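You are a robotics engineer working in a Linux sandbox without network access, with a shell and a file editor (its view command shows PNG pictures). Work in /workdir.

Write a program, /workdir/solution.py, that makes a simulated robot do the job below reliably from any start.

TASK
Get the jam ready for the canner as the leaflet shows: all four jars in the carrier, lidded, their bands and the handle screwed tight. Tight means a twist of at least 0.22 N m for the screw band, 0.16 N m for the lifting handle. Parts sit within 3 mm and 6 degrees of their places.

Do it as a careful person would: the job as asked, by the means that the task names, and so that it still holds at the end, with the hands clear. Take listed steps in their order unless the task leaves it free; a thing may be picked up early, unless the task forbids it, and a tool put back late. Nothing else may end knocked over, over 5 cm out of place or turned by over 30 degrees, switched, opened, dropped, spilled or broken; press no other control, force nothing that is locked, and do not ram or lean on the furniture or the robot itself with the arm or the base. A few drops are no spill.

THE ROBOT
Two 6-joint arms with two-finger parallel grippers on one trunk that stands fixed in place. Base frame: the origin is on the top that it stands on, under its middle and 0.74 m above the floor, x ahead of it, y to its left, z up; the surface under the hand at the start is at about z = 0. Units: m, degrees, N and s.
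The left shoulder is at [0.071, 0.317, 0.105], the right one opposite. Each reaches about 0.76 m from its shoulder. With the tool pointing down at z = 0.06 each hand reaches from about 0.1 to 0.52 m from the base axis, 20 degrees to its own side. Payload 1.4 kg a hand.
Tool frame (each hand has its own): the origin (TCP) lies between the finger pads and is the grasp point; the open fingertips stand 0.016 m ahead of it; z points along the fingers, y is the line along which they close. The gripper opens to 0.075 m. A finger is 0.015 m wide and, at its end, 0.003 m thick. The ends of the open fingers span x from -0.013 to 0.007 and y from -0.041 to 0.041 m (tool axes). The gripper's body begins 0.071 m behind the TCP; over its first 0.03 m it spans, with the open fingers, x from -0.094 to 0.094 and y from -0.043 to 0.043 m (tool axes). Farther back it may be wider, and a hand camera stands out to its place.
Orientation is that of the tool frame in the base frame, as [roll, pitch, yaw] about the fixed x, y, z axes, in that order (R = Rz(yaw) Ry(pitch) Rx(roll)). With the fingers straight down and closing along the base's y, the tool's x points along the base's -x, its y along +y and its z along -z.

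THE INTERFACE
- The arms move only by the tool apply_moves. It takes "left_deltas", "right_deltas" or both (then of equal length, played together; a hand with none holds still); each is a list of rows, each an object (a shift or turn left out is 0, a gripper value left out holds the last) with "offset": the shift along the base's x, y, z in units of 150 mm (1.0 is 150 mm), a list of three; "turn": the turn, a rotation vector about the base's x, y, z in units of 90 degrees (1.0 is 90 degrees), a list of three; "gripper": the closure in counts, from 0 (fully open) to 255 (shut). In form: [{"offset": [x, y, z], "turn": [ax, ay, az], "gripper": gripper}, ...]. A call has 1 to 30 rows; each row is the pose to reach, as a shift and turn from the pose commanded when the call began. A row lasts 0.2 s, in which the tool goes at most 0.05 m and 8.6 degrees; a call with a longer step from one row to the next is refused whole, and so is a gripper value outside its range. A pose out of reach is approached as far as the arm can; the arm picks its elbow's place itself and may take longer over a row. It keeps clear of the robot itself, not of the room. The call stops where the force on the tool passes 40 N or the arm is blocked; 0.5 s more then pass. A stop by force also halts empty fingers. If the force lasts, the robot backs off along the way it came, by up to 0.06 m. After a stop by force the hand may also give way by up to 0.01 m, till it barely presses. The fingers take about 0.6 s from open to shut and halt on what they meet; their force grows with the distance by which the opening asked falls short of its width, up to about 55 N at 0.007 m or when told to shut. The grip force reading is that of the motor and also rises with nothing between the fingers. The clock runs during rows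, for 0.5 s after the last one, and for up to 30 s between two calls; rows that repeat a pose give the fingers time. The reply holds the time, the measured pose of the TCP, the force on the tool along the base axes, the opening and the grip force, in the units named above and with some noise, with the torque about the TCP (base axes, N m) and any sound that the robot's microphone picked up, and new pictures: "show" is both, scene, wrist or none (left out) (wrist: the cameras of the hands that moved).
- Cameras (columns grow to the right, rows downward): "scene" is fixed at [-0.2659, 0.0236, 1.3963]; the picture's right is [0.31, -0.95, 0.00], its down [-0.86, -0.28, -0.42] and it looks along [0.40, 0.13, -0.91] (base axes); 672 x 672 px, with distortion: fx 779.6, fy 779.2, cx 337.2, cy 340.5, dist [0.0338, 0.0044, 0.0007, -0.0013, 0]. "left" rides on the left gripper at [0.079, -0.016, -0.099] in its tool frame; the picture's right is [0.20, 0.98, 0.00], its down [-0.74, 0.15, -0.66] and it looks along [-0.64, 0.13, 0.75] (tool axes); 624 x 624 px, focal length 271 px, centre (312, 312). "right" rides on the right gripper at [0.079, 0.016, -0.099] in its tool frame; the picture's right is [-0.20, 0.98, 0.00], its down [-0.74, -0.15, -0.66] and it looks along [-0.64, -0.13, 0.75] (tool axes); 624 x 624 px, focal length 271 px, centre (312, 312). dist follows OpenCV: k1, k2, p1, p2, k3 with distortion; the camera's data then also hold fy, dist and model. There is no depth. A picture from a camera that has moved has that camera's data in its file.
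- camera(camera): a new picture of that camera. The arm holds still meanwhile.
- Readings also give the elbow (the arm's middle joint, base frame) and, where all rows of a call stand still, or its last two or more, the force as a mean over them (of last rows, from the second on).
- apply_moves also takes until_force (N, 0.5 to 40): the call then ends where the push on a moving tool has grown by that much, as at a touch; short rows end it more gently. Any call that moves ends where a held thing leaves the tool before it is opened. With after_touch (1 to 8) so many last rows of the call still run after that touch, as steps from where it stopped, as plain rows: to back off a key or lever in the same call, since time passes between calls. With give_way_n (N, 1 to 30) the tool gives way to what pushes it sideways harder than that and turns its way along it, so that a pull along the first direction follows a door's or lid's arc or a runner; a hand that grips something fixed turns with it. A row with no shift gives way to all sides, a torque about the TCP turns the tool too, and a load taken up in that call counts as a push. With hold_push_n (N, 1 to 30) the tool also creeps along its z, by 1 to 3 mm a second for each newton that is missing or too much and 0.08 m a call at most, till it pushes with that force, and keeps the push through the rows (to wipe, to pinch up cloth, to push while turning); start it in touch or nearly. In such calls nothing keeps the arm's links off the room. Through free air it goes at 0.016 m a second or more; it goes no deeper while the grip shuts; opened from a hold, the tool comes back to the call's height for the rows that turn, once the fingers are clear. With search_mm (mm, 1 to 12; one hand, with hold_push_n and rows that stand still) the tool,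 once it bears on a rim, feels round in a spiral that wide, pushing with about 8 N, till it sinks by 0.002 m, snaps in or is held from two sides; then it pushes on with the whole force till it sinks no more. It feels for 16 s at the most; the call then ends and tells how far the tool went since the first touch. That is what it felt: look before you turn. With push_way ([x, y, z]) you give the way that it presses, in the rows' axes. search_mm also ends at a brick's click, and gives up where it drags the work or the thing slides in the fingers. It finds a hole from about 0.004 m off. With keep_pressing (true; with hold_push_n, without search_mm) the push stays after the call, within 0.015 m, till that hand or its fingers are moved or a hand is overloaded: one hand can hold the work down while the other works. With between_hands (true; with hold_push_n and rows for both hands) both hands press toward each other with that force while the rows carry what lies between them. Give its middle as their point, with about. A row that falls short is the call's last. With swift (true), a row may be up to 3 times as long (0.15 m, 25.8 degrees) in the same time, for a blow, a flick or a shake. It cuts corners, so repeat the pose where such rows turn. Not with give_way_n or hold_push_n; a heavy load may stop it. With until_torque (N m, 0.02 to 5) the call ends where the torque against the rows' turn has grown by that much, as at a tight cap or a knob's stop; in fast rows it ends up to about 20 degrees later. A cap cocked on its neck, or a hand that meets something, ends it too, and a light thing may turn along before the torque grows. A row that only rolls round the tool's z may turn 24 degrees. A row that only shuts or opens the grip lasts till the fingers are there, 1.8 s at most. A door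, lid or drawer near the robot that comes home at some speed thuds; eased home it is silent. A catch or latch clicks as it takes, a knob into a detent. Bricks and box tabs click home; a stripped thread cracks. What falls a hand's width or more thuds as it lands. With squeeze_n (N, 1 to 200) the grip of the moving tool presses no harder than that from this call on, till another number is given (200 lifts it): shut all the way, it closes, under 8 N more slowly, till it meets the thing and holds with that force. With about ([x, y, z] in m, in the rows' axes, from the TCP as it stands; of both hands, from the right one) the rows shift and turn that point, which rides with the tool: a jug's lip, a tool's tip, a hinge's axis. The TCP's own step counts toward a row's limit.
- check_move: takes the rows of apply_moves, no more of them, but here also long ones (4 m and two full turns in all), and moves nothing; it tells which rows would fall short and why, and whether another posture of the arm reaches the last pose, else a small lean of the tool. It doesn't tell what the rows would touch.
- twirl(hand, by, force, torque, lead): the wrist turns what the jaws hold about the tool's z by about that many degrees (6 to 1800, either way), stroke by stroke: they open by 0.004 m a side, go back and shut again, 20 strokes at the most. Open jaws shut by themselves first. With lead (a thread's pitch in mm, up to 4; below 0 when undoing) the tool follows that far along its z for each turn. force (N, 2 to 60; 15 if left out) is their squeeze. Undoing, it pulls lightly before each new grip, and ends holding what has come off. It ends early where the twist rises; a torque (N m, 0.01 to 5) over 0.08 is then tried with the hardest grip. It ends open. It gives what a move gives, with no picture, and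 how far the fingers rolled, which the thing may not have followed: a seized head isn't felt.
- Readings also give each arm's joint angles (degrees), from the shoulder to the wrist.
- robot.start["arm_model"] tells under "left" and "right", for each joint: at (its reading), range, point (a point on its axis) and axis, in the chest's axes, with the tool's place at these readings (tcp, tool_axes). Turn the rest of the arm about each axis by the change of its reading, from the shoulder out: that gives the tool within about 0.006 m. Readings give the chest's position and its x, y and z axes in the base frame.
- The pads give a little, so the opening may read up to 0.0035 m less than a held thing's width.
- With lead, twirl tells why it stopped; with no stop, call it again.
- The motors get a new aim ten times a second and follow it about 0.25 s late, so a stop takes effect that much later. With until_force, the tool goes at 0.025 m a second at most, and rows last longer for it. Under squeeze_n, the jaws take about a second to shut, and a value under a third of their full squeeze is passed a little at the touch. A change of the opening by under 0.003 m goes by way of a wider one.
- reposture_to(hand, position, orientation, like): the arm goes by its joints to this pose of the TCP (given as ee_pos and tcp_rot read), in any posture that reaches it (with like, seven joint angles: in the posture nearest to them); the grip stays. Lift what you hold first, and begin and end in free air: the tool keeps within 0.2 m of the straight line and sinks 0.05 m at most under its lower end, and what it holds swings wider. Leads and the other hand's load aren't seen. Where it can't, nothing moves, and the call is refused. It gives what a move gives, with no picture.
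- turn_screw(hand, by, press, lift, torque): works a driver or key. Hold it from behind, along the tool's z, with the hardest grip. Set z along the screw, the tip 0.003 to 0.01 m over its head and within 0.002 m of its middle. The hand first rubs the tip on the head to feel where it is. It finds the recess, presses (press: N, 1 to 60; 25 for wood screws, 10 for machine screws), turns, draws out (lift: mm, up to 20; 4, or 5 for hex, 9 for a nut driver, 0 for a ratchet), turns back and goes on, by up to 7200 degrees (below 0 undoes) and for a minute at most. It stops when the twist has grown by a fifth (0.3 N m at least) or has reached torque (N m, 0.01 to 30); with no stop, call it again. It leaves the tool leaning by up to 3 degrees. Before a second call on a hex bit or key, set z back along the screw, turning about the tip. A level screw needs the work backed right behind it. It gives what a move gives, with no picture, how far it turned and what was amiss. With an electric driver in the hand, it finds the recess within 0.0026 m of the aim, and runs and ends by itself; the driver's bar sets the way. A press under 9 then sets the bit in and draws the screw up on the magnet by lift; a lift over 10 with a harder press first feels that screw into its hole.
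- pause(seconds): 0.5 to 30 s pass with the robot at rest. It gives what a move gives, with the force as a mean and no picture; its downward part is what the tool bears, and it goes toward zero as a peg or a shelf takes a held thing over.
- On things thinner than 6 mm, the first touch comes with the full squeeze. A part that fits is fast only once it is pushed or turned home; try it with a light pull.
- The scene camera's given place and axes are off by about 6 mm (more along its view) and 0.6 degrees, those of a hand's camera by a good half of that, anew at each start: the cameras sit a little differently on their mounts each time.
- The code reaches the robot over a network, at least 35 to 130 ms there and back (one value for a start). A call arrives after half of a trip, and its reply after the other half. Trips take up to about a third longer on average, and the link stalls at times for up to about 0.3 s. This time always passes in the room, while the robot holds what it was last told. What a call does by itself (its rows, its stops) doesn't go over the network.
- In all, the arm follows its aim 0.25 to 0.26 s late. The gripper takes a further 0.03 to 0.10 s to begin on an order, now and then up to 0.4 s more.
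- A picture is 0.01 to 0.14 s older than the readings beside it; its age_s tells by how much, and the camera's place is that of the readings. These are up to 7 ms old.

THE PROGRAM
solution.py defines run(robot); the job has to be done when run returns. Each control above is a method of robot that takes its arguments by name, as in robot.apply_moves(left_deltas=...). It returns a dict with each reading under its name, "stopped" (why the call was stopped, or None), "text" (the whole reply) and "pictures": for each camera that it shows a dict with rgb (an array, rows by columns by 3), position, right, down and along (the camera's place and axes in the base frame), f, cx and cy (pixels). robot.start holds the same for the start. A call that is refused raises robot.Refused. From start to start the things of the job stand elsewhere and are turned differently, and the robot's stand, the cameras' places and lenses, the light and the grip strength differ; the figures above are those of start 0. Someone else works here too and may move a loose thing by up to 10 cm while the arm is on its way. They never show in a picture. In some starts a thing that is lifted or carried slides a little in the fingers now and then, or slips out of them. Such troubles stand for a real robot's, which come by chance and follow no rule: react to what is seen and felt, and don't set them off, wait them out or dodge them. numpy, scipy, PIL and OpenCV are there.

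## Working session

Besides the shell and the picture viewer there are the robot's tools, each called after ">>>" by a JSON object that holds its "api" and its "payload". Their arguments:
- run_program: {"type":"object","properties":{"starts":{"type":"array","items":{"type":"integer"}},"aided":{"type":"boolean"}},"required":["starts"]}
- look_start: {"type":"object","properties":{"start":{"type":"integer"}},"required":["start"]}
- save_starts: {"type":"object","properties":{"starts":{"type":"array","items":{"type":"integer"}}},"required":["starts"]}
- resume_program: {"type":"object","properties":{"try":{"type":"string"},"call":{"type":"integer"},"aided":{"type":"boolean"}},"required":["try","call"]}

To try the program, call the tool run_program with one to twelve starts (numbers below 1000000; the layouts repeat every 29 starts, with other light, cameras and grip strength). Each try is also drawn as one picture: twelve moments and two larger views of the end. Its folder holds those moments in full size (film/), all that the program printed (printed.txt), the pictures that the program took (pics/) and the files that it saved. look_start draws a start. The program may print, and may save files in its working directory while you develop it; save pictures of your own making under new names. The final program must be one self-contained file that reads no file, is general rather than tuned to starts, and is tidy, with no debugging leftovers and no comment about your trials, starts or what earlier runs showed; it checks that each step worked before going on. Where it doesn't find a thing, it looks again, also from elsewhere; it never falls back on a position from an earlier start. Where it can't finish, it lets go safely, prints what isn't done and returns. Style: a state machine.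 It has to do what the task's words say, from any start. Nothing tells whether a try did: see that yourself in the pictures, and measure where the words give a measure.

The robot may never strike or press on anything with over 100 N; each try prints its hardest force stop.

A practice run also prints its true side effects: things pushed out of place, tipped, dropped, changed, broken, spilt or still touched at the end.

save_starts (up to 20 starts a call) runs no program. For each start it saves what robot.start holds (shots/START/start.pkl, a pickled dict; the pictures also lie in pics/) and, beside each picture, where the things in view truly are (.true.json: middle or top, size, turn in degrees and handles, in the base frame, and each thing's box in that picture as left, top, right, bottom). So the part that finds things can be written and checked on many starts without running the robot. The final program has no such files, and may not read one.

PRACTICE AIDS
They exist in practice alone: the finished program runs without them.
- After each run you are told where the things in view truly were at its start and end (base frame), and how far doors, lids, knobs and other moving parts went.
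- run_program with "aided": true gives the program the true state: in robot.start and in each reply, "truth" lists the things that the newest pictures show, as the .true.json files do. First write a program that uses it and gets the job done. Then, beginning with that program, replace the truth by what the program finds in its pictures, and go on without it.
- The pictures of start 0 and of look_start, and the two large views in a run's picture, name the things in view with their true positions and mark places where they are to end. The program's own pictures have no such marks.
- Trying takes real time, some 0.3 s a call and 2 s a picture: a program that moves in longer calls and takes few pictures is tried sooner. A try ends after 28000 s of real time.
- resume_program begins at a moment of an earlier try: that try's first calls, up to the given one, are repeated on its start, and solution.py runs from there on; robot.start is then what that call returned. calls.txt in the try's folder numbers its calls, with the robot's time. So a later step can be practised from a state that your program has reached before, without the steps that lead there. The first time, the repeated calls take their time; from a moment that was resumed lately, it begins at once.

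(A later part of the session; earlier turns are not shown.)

```bash
cd /workdir/dev; wc -l s/*; cat build.sh; cat s/b_arm*
```

```text
   58 s/a2_kinds.py
  141 s/a_geom.py
  188 s/b_arm.py
  201 s/c_view.py
  221 s/d_world.py
  328 s/e_plan.py
  410 s/f_job.py
 1547 total
#!/bin/bash
# build.sh            -> final file;  build.sh dev [extra.py] -> with the debugging tail
cd /workdir/dev
cat s/a_geom.py s/a2_kinds.py s/b_arm.py s/c_view.py s/d_world.py s/e_plan.py s/f_job.py > ../solution.py
if [ "$1" = dev ]; then
  echo "KEEP=True;YAWS=VERB=False;SNAP=STOP=HOOK=None;MORE=''" >> ../solution.py
  [ -n "$2" ] && cat "$2" >> ../solution.py
  cat dbg.py >> ../solution.py
fi
python -m py_compile ../solution.py && wc -l ../solution.py
class Trouble(Exception):
    """A step didn't work."""


class NoRoute(Trouble):
    """An arm can't get to where it should go."""


class Belief:
    """An extended Kalman filter over the arms' errors and the places of things."""

    def __init__(self):
        self.x, self.cov = np.zeros(0), np.zeros((0, 0))

    def add(self, values, sigmas):
        index = np.arange(len(self.x), len(self.x) + len(values))
        self.x = np.r_[self.x, values]
        self.cov = np.pad(self.cov, (0, len(values)))
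        self.reset(index, values, sigmas)
        return index

    def reset(self, index, values, sigmas):
        self.x[index] = values
        self.cov[index, :] = self.cov[:, index] = 0
        self.loosen(index, sigmas)

    def loosen(self, index, sigmas):
        self.cov[index, index] += np.square(sigmas)

    def update(self, index, residual, gate=np.inf, play=0.0):
        """Fit residual(states), scaled to unit noise, unless that takes a step of over `gate` sigmas.

        With play, the states may have changed by that much since they were last fitted.
        """
        x, cov, probes = self.x, self.cov.copy(), np.vstack([np.zeros(len(self.x)), 1e-6 * np.eye(len(self.x))[index]])
        cov[index, index] += np.square(play)
        for _ in range(4):
            r = residual(x + probes)
            jac = (r[1:] - r[0]).T / 1e-6
            cross = cov[:, index] @ jac.T
            weight = np.linalg.inv(jac @ cross[index] + np.eye(len(jac)))
            pull = weight @ (jac @ (x - self.x)[index] - r[0])
            x = self.x + cross @ pull
        if not pull @ jac @ (x - self.x)[index] <= gate ** 2:
            return False
        cov -= cross @ weight @ cross.T
        self.x, self.cov = x, (cov + cov.T) / 2
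        return True


class Arm:
    """One arm: where it truly is, given its readings and their estimated errors, and how to move it."""

    def __init__(self, robot, name, belief):
        self.robot, self.name, self.belief = robot, name, belief
        self.side = 1 if name == "left" else -1
        self.base = np.array([0.06, 0.3 * self.side, 0.0])
        self.home = inverse(self.base, np.array([0.398, 0.295 * self.side, 0.12]), DOWN)
        self.other, self.q, self.slack, self.wrench = None, None, np.zeros(6), np.zeros(6)
        self.read(robot.start)
        self.aim, self.table_colour = self.q, np.float32([100, 139, 134])
        position, axes = forward(self.base, self.q)
        picture = robot.start["pictures"][name]
        self.mount = (axes.T @ (picture["position"] - position),
                      axes.T @ np.array([picture["right"], picture["down"], picture["along"]]).T)
        # Joint offsets, a shift of the whole arm, the camera's shift and turn on its mount, and the arm's sag as a tilt.
        self.errors = belief.add(rad([0, 0.7, *[0] * 14, -0.8]),
                                 np.r_[rad([0.6, 0.6, 0.8, 2.5, 2.5, 4]), [0.003] * 6, rad([0.35] * 3), rad([0.3, 0.5])])
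        # What these leave unexplained in the newest picture: a shift and a turn of the hand.
        self.jitter = belief.add(np.zeros(6), np.zeros(6))

    def read(self, reply):
        self.reading = {"position": reply[self.name + "_ee_pos"], "orientation": reply[self.name + "_tcp_rot"],
                        "like": reply[self.name + "_joint angles"]}
        axes = Rotation.from_euler("xyz", self.reading["orientation"], degrees=True).as_matrix()
        q = inverse(self.base, np.array(self.reading["position"]), axes)
        if self.q is not None:
            self.slack = np.clip(self.slack - (q - self.q) / 2, -BACKLASH, BACKLASH)
        self.q = q
        self.width = reply[self.name + "_grip_width"]
        self.force, self.moment = np.array(reply[self.name + "_ft_force"]), np.array(reply[self.name + "_moment"])
        return reply

    def footing(self, x=None):
        """The joints' offsets, and the tilt and shift of the whole arm. At home the tool is off by the shift's error alone."""
        errors = (self.belief.x if x is None else x)[..., self.errors]
        tilt, home = about(0, errors[..., 15]) @ about(1, errors[..., 16]), forward(self.base, self.home + errors[..., :6])[0]
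        return errors[..., :6], tilt, forward(self.base, self.home)[0] + errors[..., 6:9] - apply(tilt, home)

    def pose(self, q=None, x=None):
        offsets, tilt, shift = self.footing(x)
        position, axes = forward(self.base, (self.q + self.slack if q is None else q) + offsets)
        return apply(tilt, position) + shift, tilt @ axes

    def joints(self, position, axes):
        offsets, tilt, shift = self.footing()
        return inverse(self.base, (position - shift) @ tilt, tilt.T @ axes) - offsets

    def jacobian(self, q):
        position, axes = self.pose(q[..., None, :] + 1e-5 * np.vstack([np.zeros(6), np.eye(6)]))
        turns = (axes @ undo(axes[..., :1, :, :]))[..., [2, 0, 1], [1, 2, 0]]
        return undo(np.concatenate([position - position[..., :1, :], turns], -1)[..., 1:, :]) / 1e-5

    def strain(self, q, wrench):
        """How far beyond q the soft joints must aim for the tool to exert that force and torque."""
        return apply(undo(self.jacobian(q)), wrench) / STIFFNESS if wrench.any() else np.zeros(6)

    def neutral(self):
        """The aim that keeps up the wrench and urges no joint on."""
        return self.q + self.strain(self.q, self.wrench)

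    def play(self, aims, show="none", gripper=None, **options):
        """Send joint aims as rows of tool poses."""
        aims = np.clip(aims, LOW, HIGH)
        for first in range(0, len(aims), 22):
            part, (start, axes) = aims[first:first + 22], forward(self.base, self.aim)
            rows = [{"offset": ((p - start) / 0.15).tolist(), "turn": (rotvec(turn @ axes.T) / rad(90)).tolist()}
                    for p, turn in zip(*forward(self.base, part))]
            if gripper is not None:
                rows[-1]["gripper"] = gripper
            reply = self.read(self.robot.apply_moves(**{self.name + "_deltas": rows}, **options,
                                                     show=show if first + 22 >= len(aims) else "none"))
            self.aim = part[-1]
            if reply["stopped"] or "out of reach" in reply["text"]:
                for arm in (self, self.other):
                    arm.relax(reply)
                raise Trouble(f"the {self.name} arm was stopped: {reply['stopped'] or 'out of reach'}")
        return reply

    def relax(self, reply):
        """Make the pose that the arm is in its aim; a stop does away with the aims of both arms."""
        self.read(reply)
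        self.aim, self.wrench = self.q, np.zeros(6)
        self.read(self.robot.reposture_to(hand=self.name, **self.reading))

    def follow(self, path, wrench=None, hold=2, **options):
        """Go along joint angles, leading each joint by its friction and blending over to a new wrench."""
        if margin(path).min() < min(margin(self.q), 0) - 3:
            raise Trouble(f"out of the {self.name} arm's reach")
        wrench = self.wrench if wrench is None else np.asarray(wrench, float)
        lead = self.aim - self.neutral()
        way = np.clip(lead / friction_lag(self.base, self.q, lead), -1, 1)
        aims, last = [self.aim], self.q + self.slack
        for q, part in zip(path, np.arange(1, len(path) + 1) / len(path)):
            moved = abs(q - last) > rad(0.12)
            way, last = np.where(moved, np.sign(q - last), way), np.where(moved, q, last)
            aim = q + self.strain(q, self.wrench + part * (wrench - self.wrench))
            aim += way * (friction_lag(self.base, q, way) + BACKLASH)
            positions, axes = forward(self.base, np.array([aims[-1], aim]))
            count = int(max(norm(positions[1] - positions[0]) / 0.045, norm(rotvec(axes[1] @ axes[0].T)) / rad(7.8))) + 1
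            aims.extend(np.linspace(aims[-1], aim, count + 1)[1:])
        self.wrench = wrench
        return self.play(aims[1:] + aims[-1:] * hold, **options)

    def line(self, position, axes, step=0.015, rows=1, **options):
        start, turn = self.pose()
        twist = rotvec(axes @ turn.T)
        count = max(int(max(norm(position - start) / step, norm(twist) / rad(6))) + 1, rows)
        parts = np.arange(1, count + 1)[:, None] / count
        return self.follow(self.joints(start + parts * (position - start), rot(parts * twist) @ turn), **options)

    def settle(self, position, axes, within):
        """Nudge as few joints as will do till the tool is at this pose; sticking ones get a harder nudge."""
        extra = rad([0.19, 0.2, 0.1, 0.05, 0.02, 0.02])
        scale = 1 / np.r_[within, rad([1.0, 1.0, 4.0])]
        for _ in range(6):
            now, turn = self.pose()
            error = np.r_[position - now, rotvec(axes @ turn.T)] * scale
            if (abs(error) < [1, 1, 1, 1.5, 1.5, 1.5]).all():
                return
            before, jac = self.q, self.jacobian(self.q) * scale[:, None]
            scatter = ((jac * rad([0.15, 0.3, 0.35, 0.2, 0.13, 0.15])) ** 2).sum(0)
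            choices = np.array(list(product((False, True), repeat=6))[1:])
            steps = np.linalg.pinv(jac * choices[:, None]) @ error
            best = (((steps @ jac.T - error) ** 2).sum(1) + choices @ scatter).argmin()
            chosen, step = choices[best], steps[best] * choices[best]
            goal = self.neutral() + chosen * self.slack + step
            nudge = goal + np.sign(step) * (friction_lag(self.base, self.q, step) + extra)
            self.play([self.aim + part * (nudge - self.aim) for part in (0.5, 0.8, 1, 1, 1, 1)] + [goal])
            extra = extra + rad(0.2) * (abs(self.q - before) < 0.3 * abs(step))

    def open(self, width=FULL_OPENING):
        self.play([self.aim], gripper=round(255 * (1 - width / FULL_OPENING)))

    def shut(self, squeeze):
        self.play([self.neutral()] * 2, gripper=255, squeeze_n=squeeze)
```

```bash
cd /workdir/dev; cat s/a_geom* s/a2_kinds*
```

```text
"""Get the jam ready for the canner: jars into the carrier, lids on, bands and handle screwed tight.

The hand cameras find the parts and, on the carrier's pattern of dots, the errors of the arms.
A state machine then fetches one part after another, places it, screws it on and checks it.
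Lengths are in metres, angles in radians, forces in newtons.
"""
from collections import Counter
from dataclasses import dataclass, field, replace
from itertools import product

import cv2
import numpy as np
from scipy.spatial.transform import Rotation

rad, deg, norm = np.radians, np.degrees, np.linalg.norm
UP = np.array([0.0, 0.0, 1.0])
DOWN = np.diag([-1.0, 1.0, -1.0])


# ---------------------------------------------------------------- geometry (single values or arrays of them)

def about(axis, angle):
    """The rotation about the base's x (0), y (1) or z (2)."""
    i, j = (axis + 1) % 3, (axis + 2) % 3
    matrix = np.zeros(np.shape(angle) + (3, 3))
    matrix[..., axis, axis] = 1
    matrix[..., i, i] = matrix[..., j, j] = np.cos(angle)
    matrix[..., j, i], matrix[..., i, j] = np.sin(angle), -np.sin(angle)
    return matrix


def rot(vector):
    return Rotation.from_rotvec(np.array(vector, float)).as_matrix()


def rotvec(matrix):
    return Rotation.from_matrix(matrix).as_rotvec()


def undo(matrix):
    return np.swapaxes(matrix, -1, -2)


def apply(matrix, vector):
    return (matrix @ np.asarray(vector)[..., None])[..., 0]


def vector(x, y, z):
    return np.stack(np.broadcast_arrays(x, y, z), -1).astype(float)


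def at(point, z):
    return vector(point[..., 0], point[..., 1], z)


def polar(radius, angle, z=0.0):
    return vector(radius * np.cos(angle), radius * np.sin(angle), z)


def bearing(point):
    return np.arctan2(point[..., 1], point[..., 0])


def span(point):
    return np.hypot(point[..., 0], point[..., 1])


def wrap(angle):
    return (angle + np.pi) % (2 * np.pi) - np.pi


def attitude(heading, lean):
    """Tool axes with a level line of closing, the fingers leaning toward the heading."""
    return about(2, heading) @ about(1, -np.asarray(lean)) @ DOWN


def heading_and_lean(axes):
    heading = bearing(axes[..., 1]) - np.pi / 2
    return heading, np.arctan2((axes[..., 2] * polar(1, heading)).sum(-1), -axes[..., 2, 2])


# ---------------------------------------------------------------- the arms' build

LOW, HIGH = rad([-148, -88, 2, -88, -88, -118]), rad([148, 118, 175, 88, 88, 118])
BACKLASH = rad([0.16, 0.05, 0.05, 0.05, 0.05, 0.05])
STIFFNESS = np.array([80.0, 80.0, 80.0, 10.0, 10.0, 10.0])
MOST_STRAIN = rad([8.8, 8.8, 8.8, 27.5, 27.5, 27.5])    # an aim farther beyond a joint's angle counts as a block, ...
MOST_LAG, LAG_PER_NEWTON = 0.045, 0.0036                # ... and so does one farther beyond the TCP
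SAG = 0.00045       # how far the readings sink for each newton that the hand presses down
WRIST = np.array([0.044, 0.0, 0.1663])
FULL_OPENING = 0.075
MAST = ((0, 0, 0.056, 0.075), (0, 0, 0.042, 1))     # as upright cylinders: x, y, radius and height


def chain(base, q):
    """Shoulder, elbow, forearm's end, wrist and TCP, and the tool's axes, for joint angles q."""
    axes = about(2, q[..., 0])
    shoulder = base + axes @ [0.02, 0, 0.105]
    axes = axes @ about(1, q[..., 1])
    elbow = shoulder + axes[..., 2] * 0.264
    axes = axes @ about(1, q[..., 2] - np.pi / 2)
    forearm = elbow + axes @ [0.245, 0, 0.06]
    axes = axes @ about(1, q[..., 3] - np.pi / 2)
    wrist = forearm - axes[..., 2] * 0.074
    axes = axes @ about(0, q[..., 4]) @ about(2, q[..., 5]) @ DOWN
    return (shoulder, elbow, forearm, wrist, wrist + axes @ WRIST), axes


def forward(base, q):
    points, axes = chain(base, q)
    return points[-1], axes


def inverse(base, position, axes):
    """Joint angles for a tool pose; where it is too far, those of the arm stretched out toward it."""
    wrist = position - axes @ WRIST - base
    swing = bearing(wrist)
    local = about(2, -swing) @ axes @ DOWN
    pitch = np.arctan2(local[..., 0, 2], local[..., 2, 2])
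    out, up = span(wrist) - 0.02 + 0.074 * np.sin(pitch), wrist[..., 2] - 0.105 + 0.074 * np.cos(pitch)
    upper, lower = 0.264, np.hypot(0.245, 0.06)
    cosine = (out ** 2 + up ** 2 - upper ** 2 - lower ** 2) / (2 * upper * lower)
    bend = np.arccos(np.clip(cosine, -1, np.cos(rad(4))))
    shoulder = np.arctan2(out, up) - np.arctan2(lower * np.sin(bend), upper + lower * np.cos(bend))
    elbow = bend + np.arctan2(0.06, 0.245)
    return np.stack([swing, shoulder, elbow, np.pi + pitch - shoulder - elbow,
                     np.arcsin(np.clip(-local[..., 1, 2], -1, 1)), np.arctan2(local[..., 1, 0], local[..., 1, 1])], -1)


def friction_lag(base, q, way):
    """How far each joint trails an aim that goes that way; the shoulder lifts the harder the farther the arm is out."""
    _, elbow, _, wrist, _ = chain(base, q)[0]
    lifting = max(0.75 + 3.5 * (span(wrist - base) + span(elbow - base) / 2 - 0.3), 0.4)
    return rad([0.27, lifting if way[1] < 0 else 0.66, 0.7, 0.65, 0.63, 0.63])


def margin(q):
    """Degrees left to the nearest joint limit or to a stretched elbow."""
    return deg(np.minimum(np.minimum(q - LOW, HIGH - q).min(-1), (q[..., 2] - rad(22)) / 2))


# ---------------------------------------------------------------- the things of the job

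@dataclass(frozen=True)
class Thread:
    """How a part is screwed on."""
    pitch: float
    free_run: float     # the turn that ends shortly before it seats
    press: float        # while it runs freely
    firm_press: float   # for the last twist, when this press and ...
    side: float         # ... this push against the pocket's wall keep what is below from turning along
    tight: float        # how much the twist must rise over that of the free run


@dataclass(frozen=True)
class Kind:
    """A round thing. Heights count from its foot."""
    name: str
    rings: tuple            # (radius, height) of the circles that make its outline
    colour: str
    contrast: tuple         # weights of red, green and blue that set it, or each circle, off from what lies behind
    backdrop: tuple = ("table",)
    cover: float = 0        # the least share of its top that shows its colour
    grip_height: float = 0  # where the pads take it ...
    pad: float = 0          # ... and with which part, counted from the TCP toward the fingertips
    squeeze: float = 0
    weight: float = 0
    entry: float = 0        # the height of its foot on the carrier where it begins to engage ...
    rest: float = 0         # ... where it comes to rest ...
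    home: float = 0         # ... and where it is at the end
    thread: Thread = None

    @property
    def radius(self):
        return max(radius for radius, _ in self.rings)

    @property
    def height(self):
        return max(height for _, height in self.rings)


CARRIER = Kind("carrier", ((0.1045, 0.0017), (0.1045, 0.0037)), "grey", (1, -0.5, -0.5))
JAR = Kind("jar", ((0.0258, 0.002), (0.0267, 0.050), (0.0225, 0.070)), "red", (1, -1, 0), ("table", "wood"),
           cover=0.35, grip_height=0.044, pad=0.004, squeeze=30, weight=1.5, entry=0.022, rest=0.005, home=0.005)
LID = Kind("lid", ((0.022, 0.0078), (0.022, 0.0142)), "white", ((-0.25, 0.6, 0), (0.5, 0.2, 0)),
           cover=0.65, grip_height=0.012, pad=0.0125, squeeze=15, entry=0.075, rest=0.0695, home=0.0695)
BAND = Kind("band", ((0.0255, 0.0), (0.0258, 0.0195), (0.0245, 0.021)), "gold", (0.5, 0.5, -1),
            cover=0.25, grip_height=0.013, pad=0.008, squeeze=20, entry=0.0845, rest=0.0705, home=0.065,
            thread=Thread(0.004, rad(430), press=20, firm_press=27.5, side=21.5, tight=0.2))
HANDLE = Kind("handle", ((0.016, 0.1075), (0.016, 0.1205), (0.013, 0.124)), "black", (0, -0.6, 0), ("table", "wood", "red"),
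              cover=0.4, grip_height=0.113, pad=0.004, squeeze=30, entry=0.026, rest=0.022, home=0.018,
              thread=Thread(0.001, rad(1380), press=10, firm_press=14, side=0, tight=0.18))
PARTS = (JAR, LID, BAND, HANDLE)
RIMS = {LID: LID, BAND: replace(BAND, rings=((0.0258, 0.0185), (0.0254, 0.021)), contrast=(0.8, 0.1, -0.7))}   # as seen on a jar
POCKET_CIRCLE, POCKET_TOP, COLLAR_HEIGHT = 0.066, 0.022, 0.0258
DOTS = np.array([polar(radius, k * np.pi / 2, 0.005) for k in range(4) for radius in (0.040, 0.056, 0.072)])
LEAFLET_WIDTH, LEAFLET_HEIGHT, LEAFLET_LEAN = 0.42, 0.27, rad(22)
```

```bash
cd /workdir/dev; cat s/e_plan*
```

```text
# ---------------------------------------------------------------- planning

LEANS, ROLLS = rad([-34, -24, -12, 0, 8, 15, 22, 29, 35]), rad(np.arange(-130, 131, 10))
LIFT = 0.015        # how far a part is raised before it is carried off
RELAY_COST = 1.0    # the bother of setting a part down on the way
PUSH_BELOW = 0.038  # how far under the grip a side push must act for a jar not to tip
STEP = rad(10)      # between the headings of a stroke


@dataclass
class Errand:
    """One part's way from the table to its seat, or to a spot where it can be fetched better."""
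    arm: Arm
    thing: Thing
    lean: float
    pick_heading: float
    place_heading: float
    seat: int = None
    spot: np.ndarray = None
    stroke: tuple = None    # the headings between which the hand can turn the part, clockwise, ...
    firm_stroke: tuple = None   # ... and those between which it can also push it ...
    side: float = 0.0       # ... with this force along the line of closing
    cost: float = 0.0
    attempts: int = 0
    misses: int = 0         # how often the part didn't go in
    turned: float = 0.0     # how far the part has been screwed on
    placed: bool = False    # whether it has been set down at its target
    caught: bool = False    # whether a pull has shown that its thread holds
    tight: bool = False
    idle_twists: dict = field(default_factory=dict)

    def run_left(self):
        """How far the part is still to be turned before the first firm stroke."""
        return self.thing.kind.thread.free_run - np.ptp(self.firm_stroke) - self.turned

    def level(self):
        """The height of the seated part's foot, as far as it has been screwed down."""
        kind = self.thing.kind
        return max(kind.rest - kind.thread.pitch * self.turned / rad(360), kind.home) if self.turned else kind.rest

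    def overrun(self):
        """Whether the part has been turned far beyond where it should have come tight."""
        return self.turned and self.turned > self.thing.kind.thread.free_run + rad(400)

    def hover(self):
        """How far over its target the part is brought before the last look."""
        return 0.012 + (0 if self.seat is None else self.thing.kind.entry - self.thing.kind.rest)


def grip_pose(kind, foot, heading, lean):
    axes = attitude(heading, lean)
    return foot + UP * kind.grip_height - axes[..., 2] * kind.pad, axes


def opening(kind):
    """How far the jaws stand open round a part."""
    return 2 * kind.radius + 0.018


def clear_of(kind):
    """The rise from gripping a part till the fingertips are just over it."""
    return kind.height - kind.grip_height + 0.016 - kind.pad + 0.01


def seat_wrench(arm, kind, q, press, side):
    """The force and torque at the TCP that push a seated part sideways and press it down as far as the shoulder bears."""
    axes = arm.pose(q)[1]
    push, unit = (np.concatenate([force, np.cross(axes[..., 2] * kind.pad - UP * PUSH_BELOW, force)], -1)
                  for force in np.broadcast_arrays(side * axes[..., 1], -UP))
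    most = (MOST_STRAIN[1] - arm.strain(q, push)[..., 1]) / abs(arm.strain(q, unit)[..., 1])
    return push + np.minimum(press, most)[..., None] * unit


def reach_cost(arm, point):
    """An arm that is stretched out is less exact and less strong."""
    return (max(span(point - arm.base) - 0.36, 0) / 0.08) ** 2


def stance_of(arm, position, axes):
    """A pose as its radius and bearing from the arm's base, its height, its roll from that bearing and its lean."""
    heading, lean = heading_and_lean(axes)
    offset = position - arm.base
    return np.array([span(offset), bearing(offset), position[2], wrap(heading - bearing(offset)), lean])


def pose_of(arm, stance):
    radius, angle, height, roll, lean = np.moveaxis(np.asarray(stance), -1, 0)
    return arm.base + polar(radius, angle, height), attitude(angle + roll, lean)


def hand_balls(arm, width, load=None):
    """The hand, and the part that it holds as (kind, foot, axes), as balls in tool axes: x, y, z and radius."""
    balls = [(0.08, -0.018 * arm.side, -0.096, 0.018), (0.045, -0.008 * arm.side, -0.106, 0.012), (-0.044, 0, -0.14, 0.035)]
    balls += [(x, y, -0.086, 0.016) for x in (-0.08, -0.056, -0.032, -0.008) for y in (-0.03, 0, 0.03)]
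    for side, part in product((1, -1), np.linspace(0, 1, 6)):
        corners = finger_corners(width, side)
        back, back_outside, front, front_outside = corners[:4] + part * (corners[4:] - corners[:4])
        balls += [(*point, 0) for point in (back, back_outside, front, front_outside, (back_outside + front) / 2)]
    if load:
        kind, foot, axes = load
        points = np.vstack([polar(radius, np.arange(10) * np.pi / 5, height) for radius, height in kind.rings])
        balls += [(*point, 0) for point in foot + points @ axes.T]
        balls += [(*(foot + axes[:, 2] * height), 0.007) for height in np.linspace(0.007, kind.height - 0.007, 5)]
    return np.array(balls)


def own_room(arm, q, balls):
    """The hand's distance from where the robot would stop it before its own arm, an arm's foot or the mast."""
    (shoulder, elbow, _, _, position), axes = chain(arm.base, q)
    hand = position[..., None, :] + balls[:, :3] @ undo(axes)
    gaps = [norm(hand - (shoulder + part * (elbow - shoulder))[..., None, :], axis=-1) - radius
            for part, radius in ((0, 0.053), (0.25, 0.04), (0.5, 0.04), (0.75, 0.04))]
    gaps += [(abs(hand - base) - [0.046, 0.112, 0.08]).max(-1) for base in (arm.base, arm.other.base)]
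    gaps += [np.maximum(span(hand) - radius, hand[..., 2] - height) for _, _, radius, height in MAST]
    return (np.min(gaps, 0) - balls[:, 3]).min(-1)


def raised(arm, stance, height, spare=4.0):
    """The stance moved straight up to that height, or as far as the arm reaches."""
    stances = np.tile(stance, (21, 1))
    stances[:, 2] = np.linspace(stance[2], max(height, stance[2]), 21)
    return stances[np.cumprod(margin(arm.joints(*pose_of(arm, stances[1:]))) > spare).sum()]


def leg(arm, start, goal, by_joints=False):
    """Joint angles on the way from one stance to another, the last twice so that the corner isn't cut."""
    out, round_, up, roll, lean = goal - start
    count = max(norm([out, round_ * max(start[0], goal[0]), up]) / 0.024, norm([round_ + roll, lean]) / rad(6), abs(round_) / rad(5))
    parts = np.r_[np.linspace(0, 1, int(count) + 2)[1:], 1][:, None] if count > 0.05 else np.zeros((0, 1))
    if by_joints:
        first, last = arm.joints(*pose_of(arm, [start, goal]))
        return first + parts * (last - first)
    return arm.joints(*pose_of(arm, start + parts * (goal - start)))


class Planner:
    """Finds grips, routes and errands that the arms can reach and that keep clear of everything."""

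    def __init__(self, world):
        self.world, self.liked_roll, self.setbacks = world, 0.0, Counter()

    def room(self, arm, position, axes, balls, but=None, spare=3.0):
        """For each pose, the least distance of the hand and arm from all else; negative if it can't be reached."""
        q = arm.joints(position, axes)
        shoulder, elbow, forearm, wrist, _ = chain(arm.base, q)[0]
        links = [a + part * (b - a) for a, b in ((shoulder, elbow), (elbow, forearm), (forearm, wrist))
                 for part in (0.25, 0.5, 0.75, 1)]
        hand = position[..., None, :] + balls[:, :3] @ undo(axes)
        points, radii = np.concatenate([hand, np.stack(links, -2)], -2), np.r_[balls[:, 3], [0.035] * len(links)]
        gaps = np.full(points.shape[:-1], 1.0)
        for x, y, radius, height in [*self.world.posts(but), (*arm.other.base[:2], 0.07, 1)]:
            aside = np.sqrt((points[..., 0] - x) ** 2 + (points[..., 1] - y) ** 2) - radius
            gaps = np.minimum(gaps, np.maximum(aside, points[..., 2] - height))
        if self.world.leaflet:
            edge, turn = self.world.leaflet
            depth, along, height = np.moveaxis((points - edge) @ about(2, turn), -1, 0)
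            before = height * np.sin(LEAFLET_LEAN) - depth * np.cos(LEAFLET_LEAN)
            gaps = np.minimum(gaps, np.max([before, abs(along) - LEAFLET_WIDTH / 2, height - LEAFLET_HEIGHT], 0) - 0.008)
        return np.where(margin(q) > spare, np.minimum((gaps - radii).min(-1), own_room(arm, q, balls)), -1.0)

    def route(self, arm, start, goal, load=None, but=None):
        """Joint angles from one stance to another: up, across and down, and with a load no higher than need be; or None.

        Where the wrist can't keep a level line of closing all the way, an empty hand goes across by its joints.
        """
        balls = hand_balls(arm, 2 * load[0].radius if load else arm.width, load)
        margins = margin(arm.joints(*pose_of(arm, [start, goal])))
        if margins[1] < 0:
            return None
        spare = min(margins.min() - 1.5, 3)
        needed = np.clip(self.room(arm, *pose_of(arm, [start, goal]), balls, but, spare).min() - 0.002, -0.05, 0.006)
        lowest = max(start[2], goal[2], 0.045 + norm(load[1]) if load else 0.165)
        best, cheapest = None, np.inf
        for by_joints, height in product([False] if load else [False, True], lowest + np.array([0, 0.015, 0.03, 0.05, 0.075, 0.1])):
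            ends = [raised(arm, stance, height) for stance in (start, goal)]
            for radius in (None, 0.2, 0.28, 0.36):
                bends = [[radius, angle, height, 0 if by_joints else roll, lean if load else max(lean, rad(22))]
                         for _, angle, _, roll, lean in ends if radius]
                stops = np.array([ends[0], *bends, ends[1]])
                across = [leg(arm, a, b, by_joints) for a, b in zip(stops, stops[1:])]
                path = np.vstack([leg(arm, start, ends[0]), *across, leg(arm, ends[1], goal), arm.joints(*pose_of(arm, goal))])
                positions, axes = arm.pose(path)
                steps = norm(np.diff(positions, axis=0, prepend=[pose_of(arm, start)[0]]), axis=1)
                if steps.sum() + by_joints < cheapest:
                    gaps = self.room(arm, positions, axes, balls, but, spare)
                    cost = (steps * (1 + (np.clip(0.025 - gaps, 0, None) / 0.005) ** 2)).sum() + by_joints
                    sinks = arm.pose(np.vstack(across))[0][:, 2].min(initial=1) < stops[:, 2].min() - 0.015
                    if gaps.min() > needed and not sinks and cost < cheapest:
                        best, cheapest = path, cost
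        return best

    def lookout(self, arm, point, roll, lean=None, height=0.21):
        """The free stance, higher than all the parts, from which the hand's camera has a point of the table best in view."""
        lean = np.interp(span(point - arm.base), [0.2, 0.5], rad([9, 25])) if lean is None else lean
        stances = np.array(list(product(np.linspace(0.17, 0.35, 7), rad(np.arange(-80, 81, 5)),
                                        np.linspace(0.165, height, 4), [roll], [lean])))
        position, axes = pose_of(arm, stances)
        way, sight = point - position - axes @ arm.mount[0], axes @ arm.mount[1] @ [0, -0.37, 0.93]
        costs = norm(way / norm(way, axis=1, keepdims=True) - sight, axis=1) - 4 * stances[:, 2]
        return stances[(costs + 9 * (self.room(arm, position, axes, hand_balls(arm, arm.width)) < 0.025)).argmin()]

    def grips(self, arm, kind, foot):
        """For each lean, how awkward it is to grip a part standing there, and the best heading to do it from."""
        headings = bearing(foot - arm.base) + ROLLS
        position, axes = grip_pose(kind, foot + UP * np.array([0, clear_of(kind)])[:, None, None, None], headings, LEANS[:, None])
        spare = margin(arm.joints(position, axes)).min(0)
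        least = self.room(arm, position, axes, hand_balls(arm, opening(kind)), foot).min(0) if spare.max() > 3 else spare * 0
        costs = (4 * np.clip(1 - least / 0.02, 0, 1) ** 2 + 3 * np.clip(1 - spare / 16, 0, 1)
                 + 0.4 * (ROLLS - self.liked_roll) ** 2 + 5 * (LEANS[:, None] - rad(15)) ** 2)
        costs[(least < 0.004) | (spare < 4.3)] = np.inf
        return costs.min(1), headings[costs.argmin(1)]

    def can_grip(self, errand):
        """Whether the hand still has room to go down on the errand's part."""
        arm, kind, foot = errand.arm, errand.thing.kind, self.world.foot(errand.thing)
        poses = grip_pose(kind, foot + UP * np.array([[0], [clear_of(kind)]]), errand.pick_heading, errand.lean)
        return self.room(arm, *poses, hand_balls(arm, opening(kind)), foot, spare=2).min() > 0.002

    def strokes(self, arm, kind, foot, lean):
        """How the hand can screw a part on, as fields of an errand, or None."""
        headings = bearing(foot - arm.base) + np.arange(9, -10, -1) * STEP
        position, axes = grip_pose(kind, foot, headings, lean)
        q, balls = arm.joints(position, axes), hand_balls(arm, opening(kind))
        free = (self.room(arm, position, axes, balls, foot) > 0.008) & (margin(q) > 6)

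        def longest_run(press, side, most):
            wrench = seat_wrench(arm, kind, q, press, side)
            strain, most_lag = arm.strain(q, wrench), MOST_LAG + LAG_PER_NEWTON * norm(wrench[:, :3], axis=1)
            loads = np.c_[abs(strain / MOST_STRAIN), norm(arm.pose(q + strain)[0] - position, axis=1) / most_lag]
            aims = arm.joints(position - UP * SAG * press, axes) + strain
            able = free & (own_room(arm, aims, balls) > 0.009) & (margin(aims) > 2) & (loads.max(1) < 1.01)
            runs = [np.arange(first, min(first + most + 1, first + np.cumprod(able[first:]).sum())) for first in range(len(q))]
            run = max(runs, key=lambda run: len(run) - (loads[run] ** 2).sum() / 100)
            return len(run) - (loads[run] ** 2).sum() / 100, tuple(headings[run[[0, -1]]]) if len(run) > 5 else None, side

        stroke = longest_run(kind.thread.press, 0, 18)[1]
        firm_runs = [longest_run(kind.thread.firm_press, share * kind.thread.side, 9) for share in (1, -1, 0.85, -0.85)]
        _, firm_stroke, side = max(firm_runs, key=lambda run: run[0] + 1.5 * abs(run[2]) if run[1] else -1)
        return stroke and firm_stroke and {"stroke": stroke, "firm_stroke": firm_stroke, "side": side}

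    def seatings(self, arm, kind):
        """The ways for an arm to put a part on the carrier: cost, number of the lean and the errand's second half."""
        ways, feet = [], {number: self.world.seat(kind, number) + UP * kind.rest for number in self.world.empty_seats(kind)}
        for number, foot in feet.items():
            far_first = 15 * max(span(other - arm.base) - span(foot - arm.base) for other in feet.values()) * (kind is JAR)
            for lean, (cost, heading) in enumerate(zip(*self.grips(arm, kind, foot))):
                ending = {"place_heading": heading, "seat": number}
                if not np.isfinite(cost) or kind.thread and not (strokes := self.strokes(arm, kind, foot, LEANS[lean])):
                    continue
                if kind.thread:
                    cost += 3 / np.ptp(strokes["stroke"]) + 1 / np.ptp(strokes["firm_stroke"])
                    cost += (kind.thread.side - abs(strokes["side"])) / 2
                    ending.update(strokes)
                if kind is HANDLE:
                    ending["place_heading"] = np.clip(self.world.lane(np.mean(strokes["stroke"])), *strokes["stroke"][::-1])
                ways.append((cost + far_first + reach_cost(arm, foot), lean, ending))
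        return ways

    def settings(self, arm, kind, spot):
        """The same for putting it down on the table."""
        return [(cost, lean, {"place_heading": heading, "spot": spot})
                for lean, (cost, heading) in enumerate(zip(*self.grips(arm, kind, spot))) if np.isfinite(cost)]

    def easiest(self, things, endings):
        """The easiest errand for one of these parts that has a route, of the endings listed by arm; or None."""
        errands = []
        for thing, (arm, ways) in product(things, endings.items()):
            source = self.world.foot(thing)
            costs, headings = self.grips(arm, thing.kind, source)
            for cost, lean, ending in ways:
                errand = Errand(arm, thing, LEANS[lean], headings[lean], **ending)
                errand.cost = (cost + costs[lean] + reach_cost(arm, source) / 4 + 2 * span(source - self.target(errand))
                               - 3 * thing.clearest + self.setbacks[thing.kind, arm, errand.lean])
                errands += [errand] if np.isfinite(errand.cost) else []
        for errand in sorted(errands, key=lambda errand: errand.cost)[:24]:
            arm, kind, source = errand.arm, errand.thing.kind, self.world.foot(errand.thing)
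            position, axes = grip_pose(kind, source, errand.pick_heading, errand.lean)
            over = grip_pose(kind, self.target(errand) + UP * errand.hover(), errand.place_heading, errand.lean)
            if self.route(arm, stance_of(arm, position + UP * LIFT, axes), stance_of(arm, *over),
                          (kind, axes.T @ (source - position), axes.T), source) is not None:
                return errand
        return None

    def target(self, errand):
        kind = errand.thing.kind
        return errand.spot if errand.seat is None else self.world.seat(kind, errand.seat) + UP * kind.rest

    def free_spots(self, arms):
        """A few spots of bare table with room around them, the handiest for these arms first."""
        bare = cv2.distanceTransform(np.uint8(self.world.bare), cv2.DIST_L2, 3)[::4, ::4] * CELL
        spots, chosen = GRID[::4, ::4], []
        gaps = np.min([bare] + [span(spots - [x, y, 0]) - radius for x, y, radius, _ in self.world.posts()], 0)
        costs = np.max([abs(span(spots - arm.base) - 0.29) for arm in arms], 0) + 2 * np.clip(0.08 - gaps, 0, None)
        usable = (gaps > 0.045) & (spots[..., 0] > 0.1)
        for spot in spots[usable][np.argsort(costs[usable])][:300]:
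            if len(chosen) < 5 and all(span(spot - other) > 0.05 for other in chosen):
                chosen.append(spot)
        return chosen

    def errand(self, kind):
        """Take a part of this kind to the carrier or, if that is easier, first to a handier spot; or None."""
        things, arms = self.world.parts(kind), self.world.arms
        seatings = {arm: self.seatings(arm, kind) for arm in arms}
        errands = [self.easiest(things, seatings)]
        for group in (arms, arms[:1], arms[1:]):
            for spot in self.free_spots(group):
                picks = {arm: self.grips(arm, kind, spot)[0] + reach_cost(arm, spot) / 4 + 2 * span(spot - self.world.centre())
                         for arm in arms}
                onward = min((cost + picks[arm][lean] for arm in arms for cost, lean, _ in seatings[arm]), default=np.inf)
                if np.isfinite(onward) and (relay := self.easiest(things, {arm: self.settings(arm, kind, spot) for arm in group})):
                    relay.cost += onward + RELAY_COST
                    errands.append(relay)
        return min(filter(None, errands), key=lambda errand: errand.cost, default=None)

    def redirect(self, errand, to_seat):
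        """The errand with a new ending for the part in the hand: on a seat again, or else on the table."""
        arm, kind = errand.arm, errand.thing.kind
        ways = self.seatings(arm, kind) if to_seat else []
        if not any(LEANS[lean] == errand.lean for _, lean, _ in ways):
            spots = self.free_spots([arm]) + ([] if errand.thing.level else [self.world.foot(errand.thing)])
            ways = [way for spot in spots for way in self.settings(arm, kind, spot)]
        endings = [ending for _, lean, ending in sorted(ways, key=lambda way: way[0]) if LEANS[lean] == errand.lean]
        if not endings:
            return errand
        ending = endings[0 if "seat" in endings[0] else errand.attempts % len(endings)]
        return replace(errand, **{"seat": None, "spot": None, "stroke": None, "firm_stroke": None, **ending})
```

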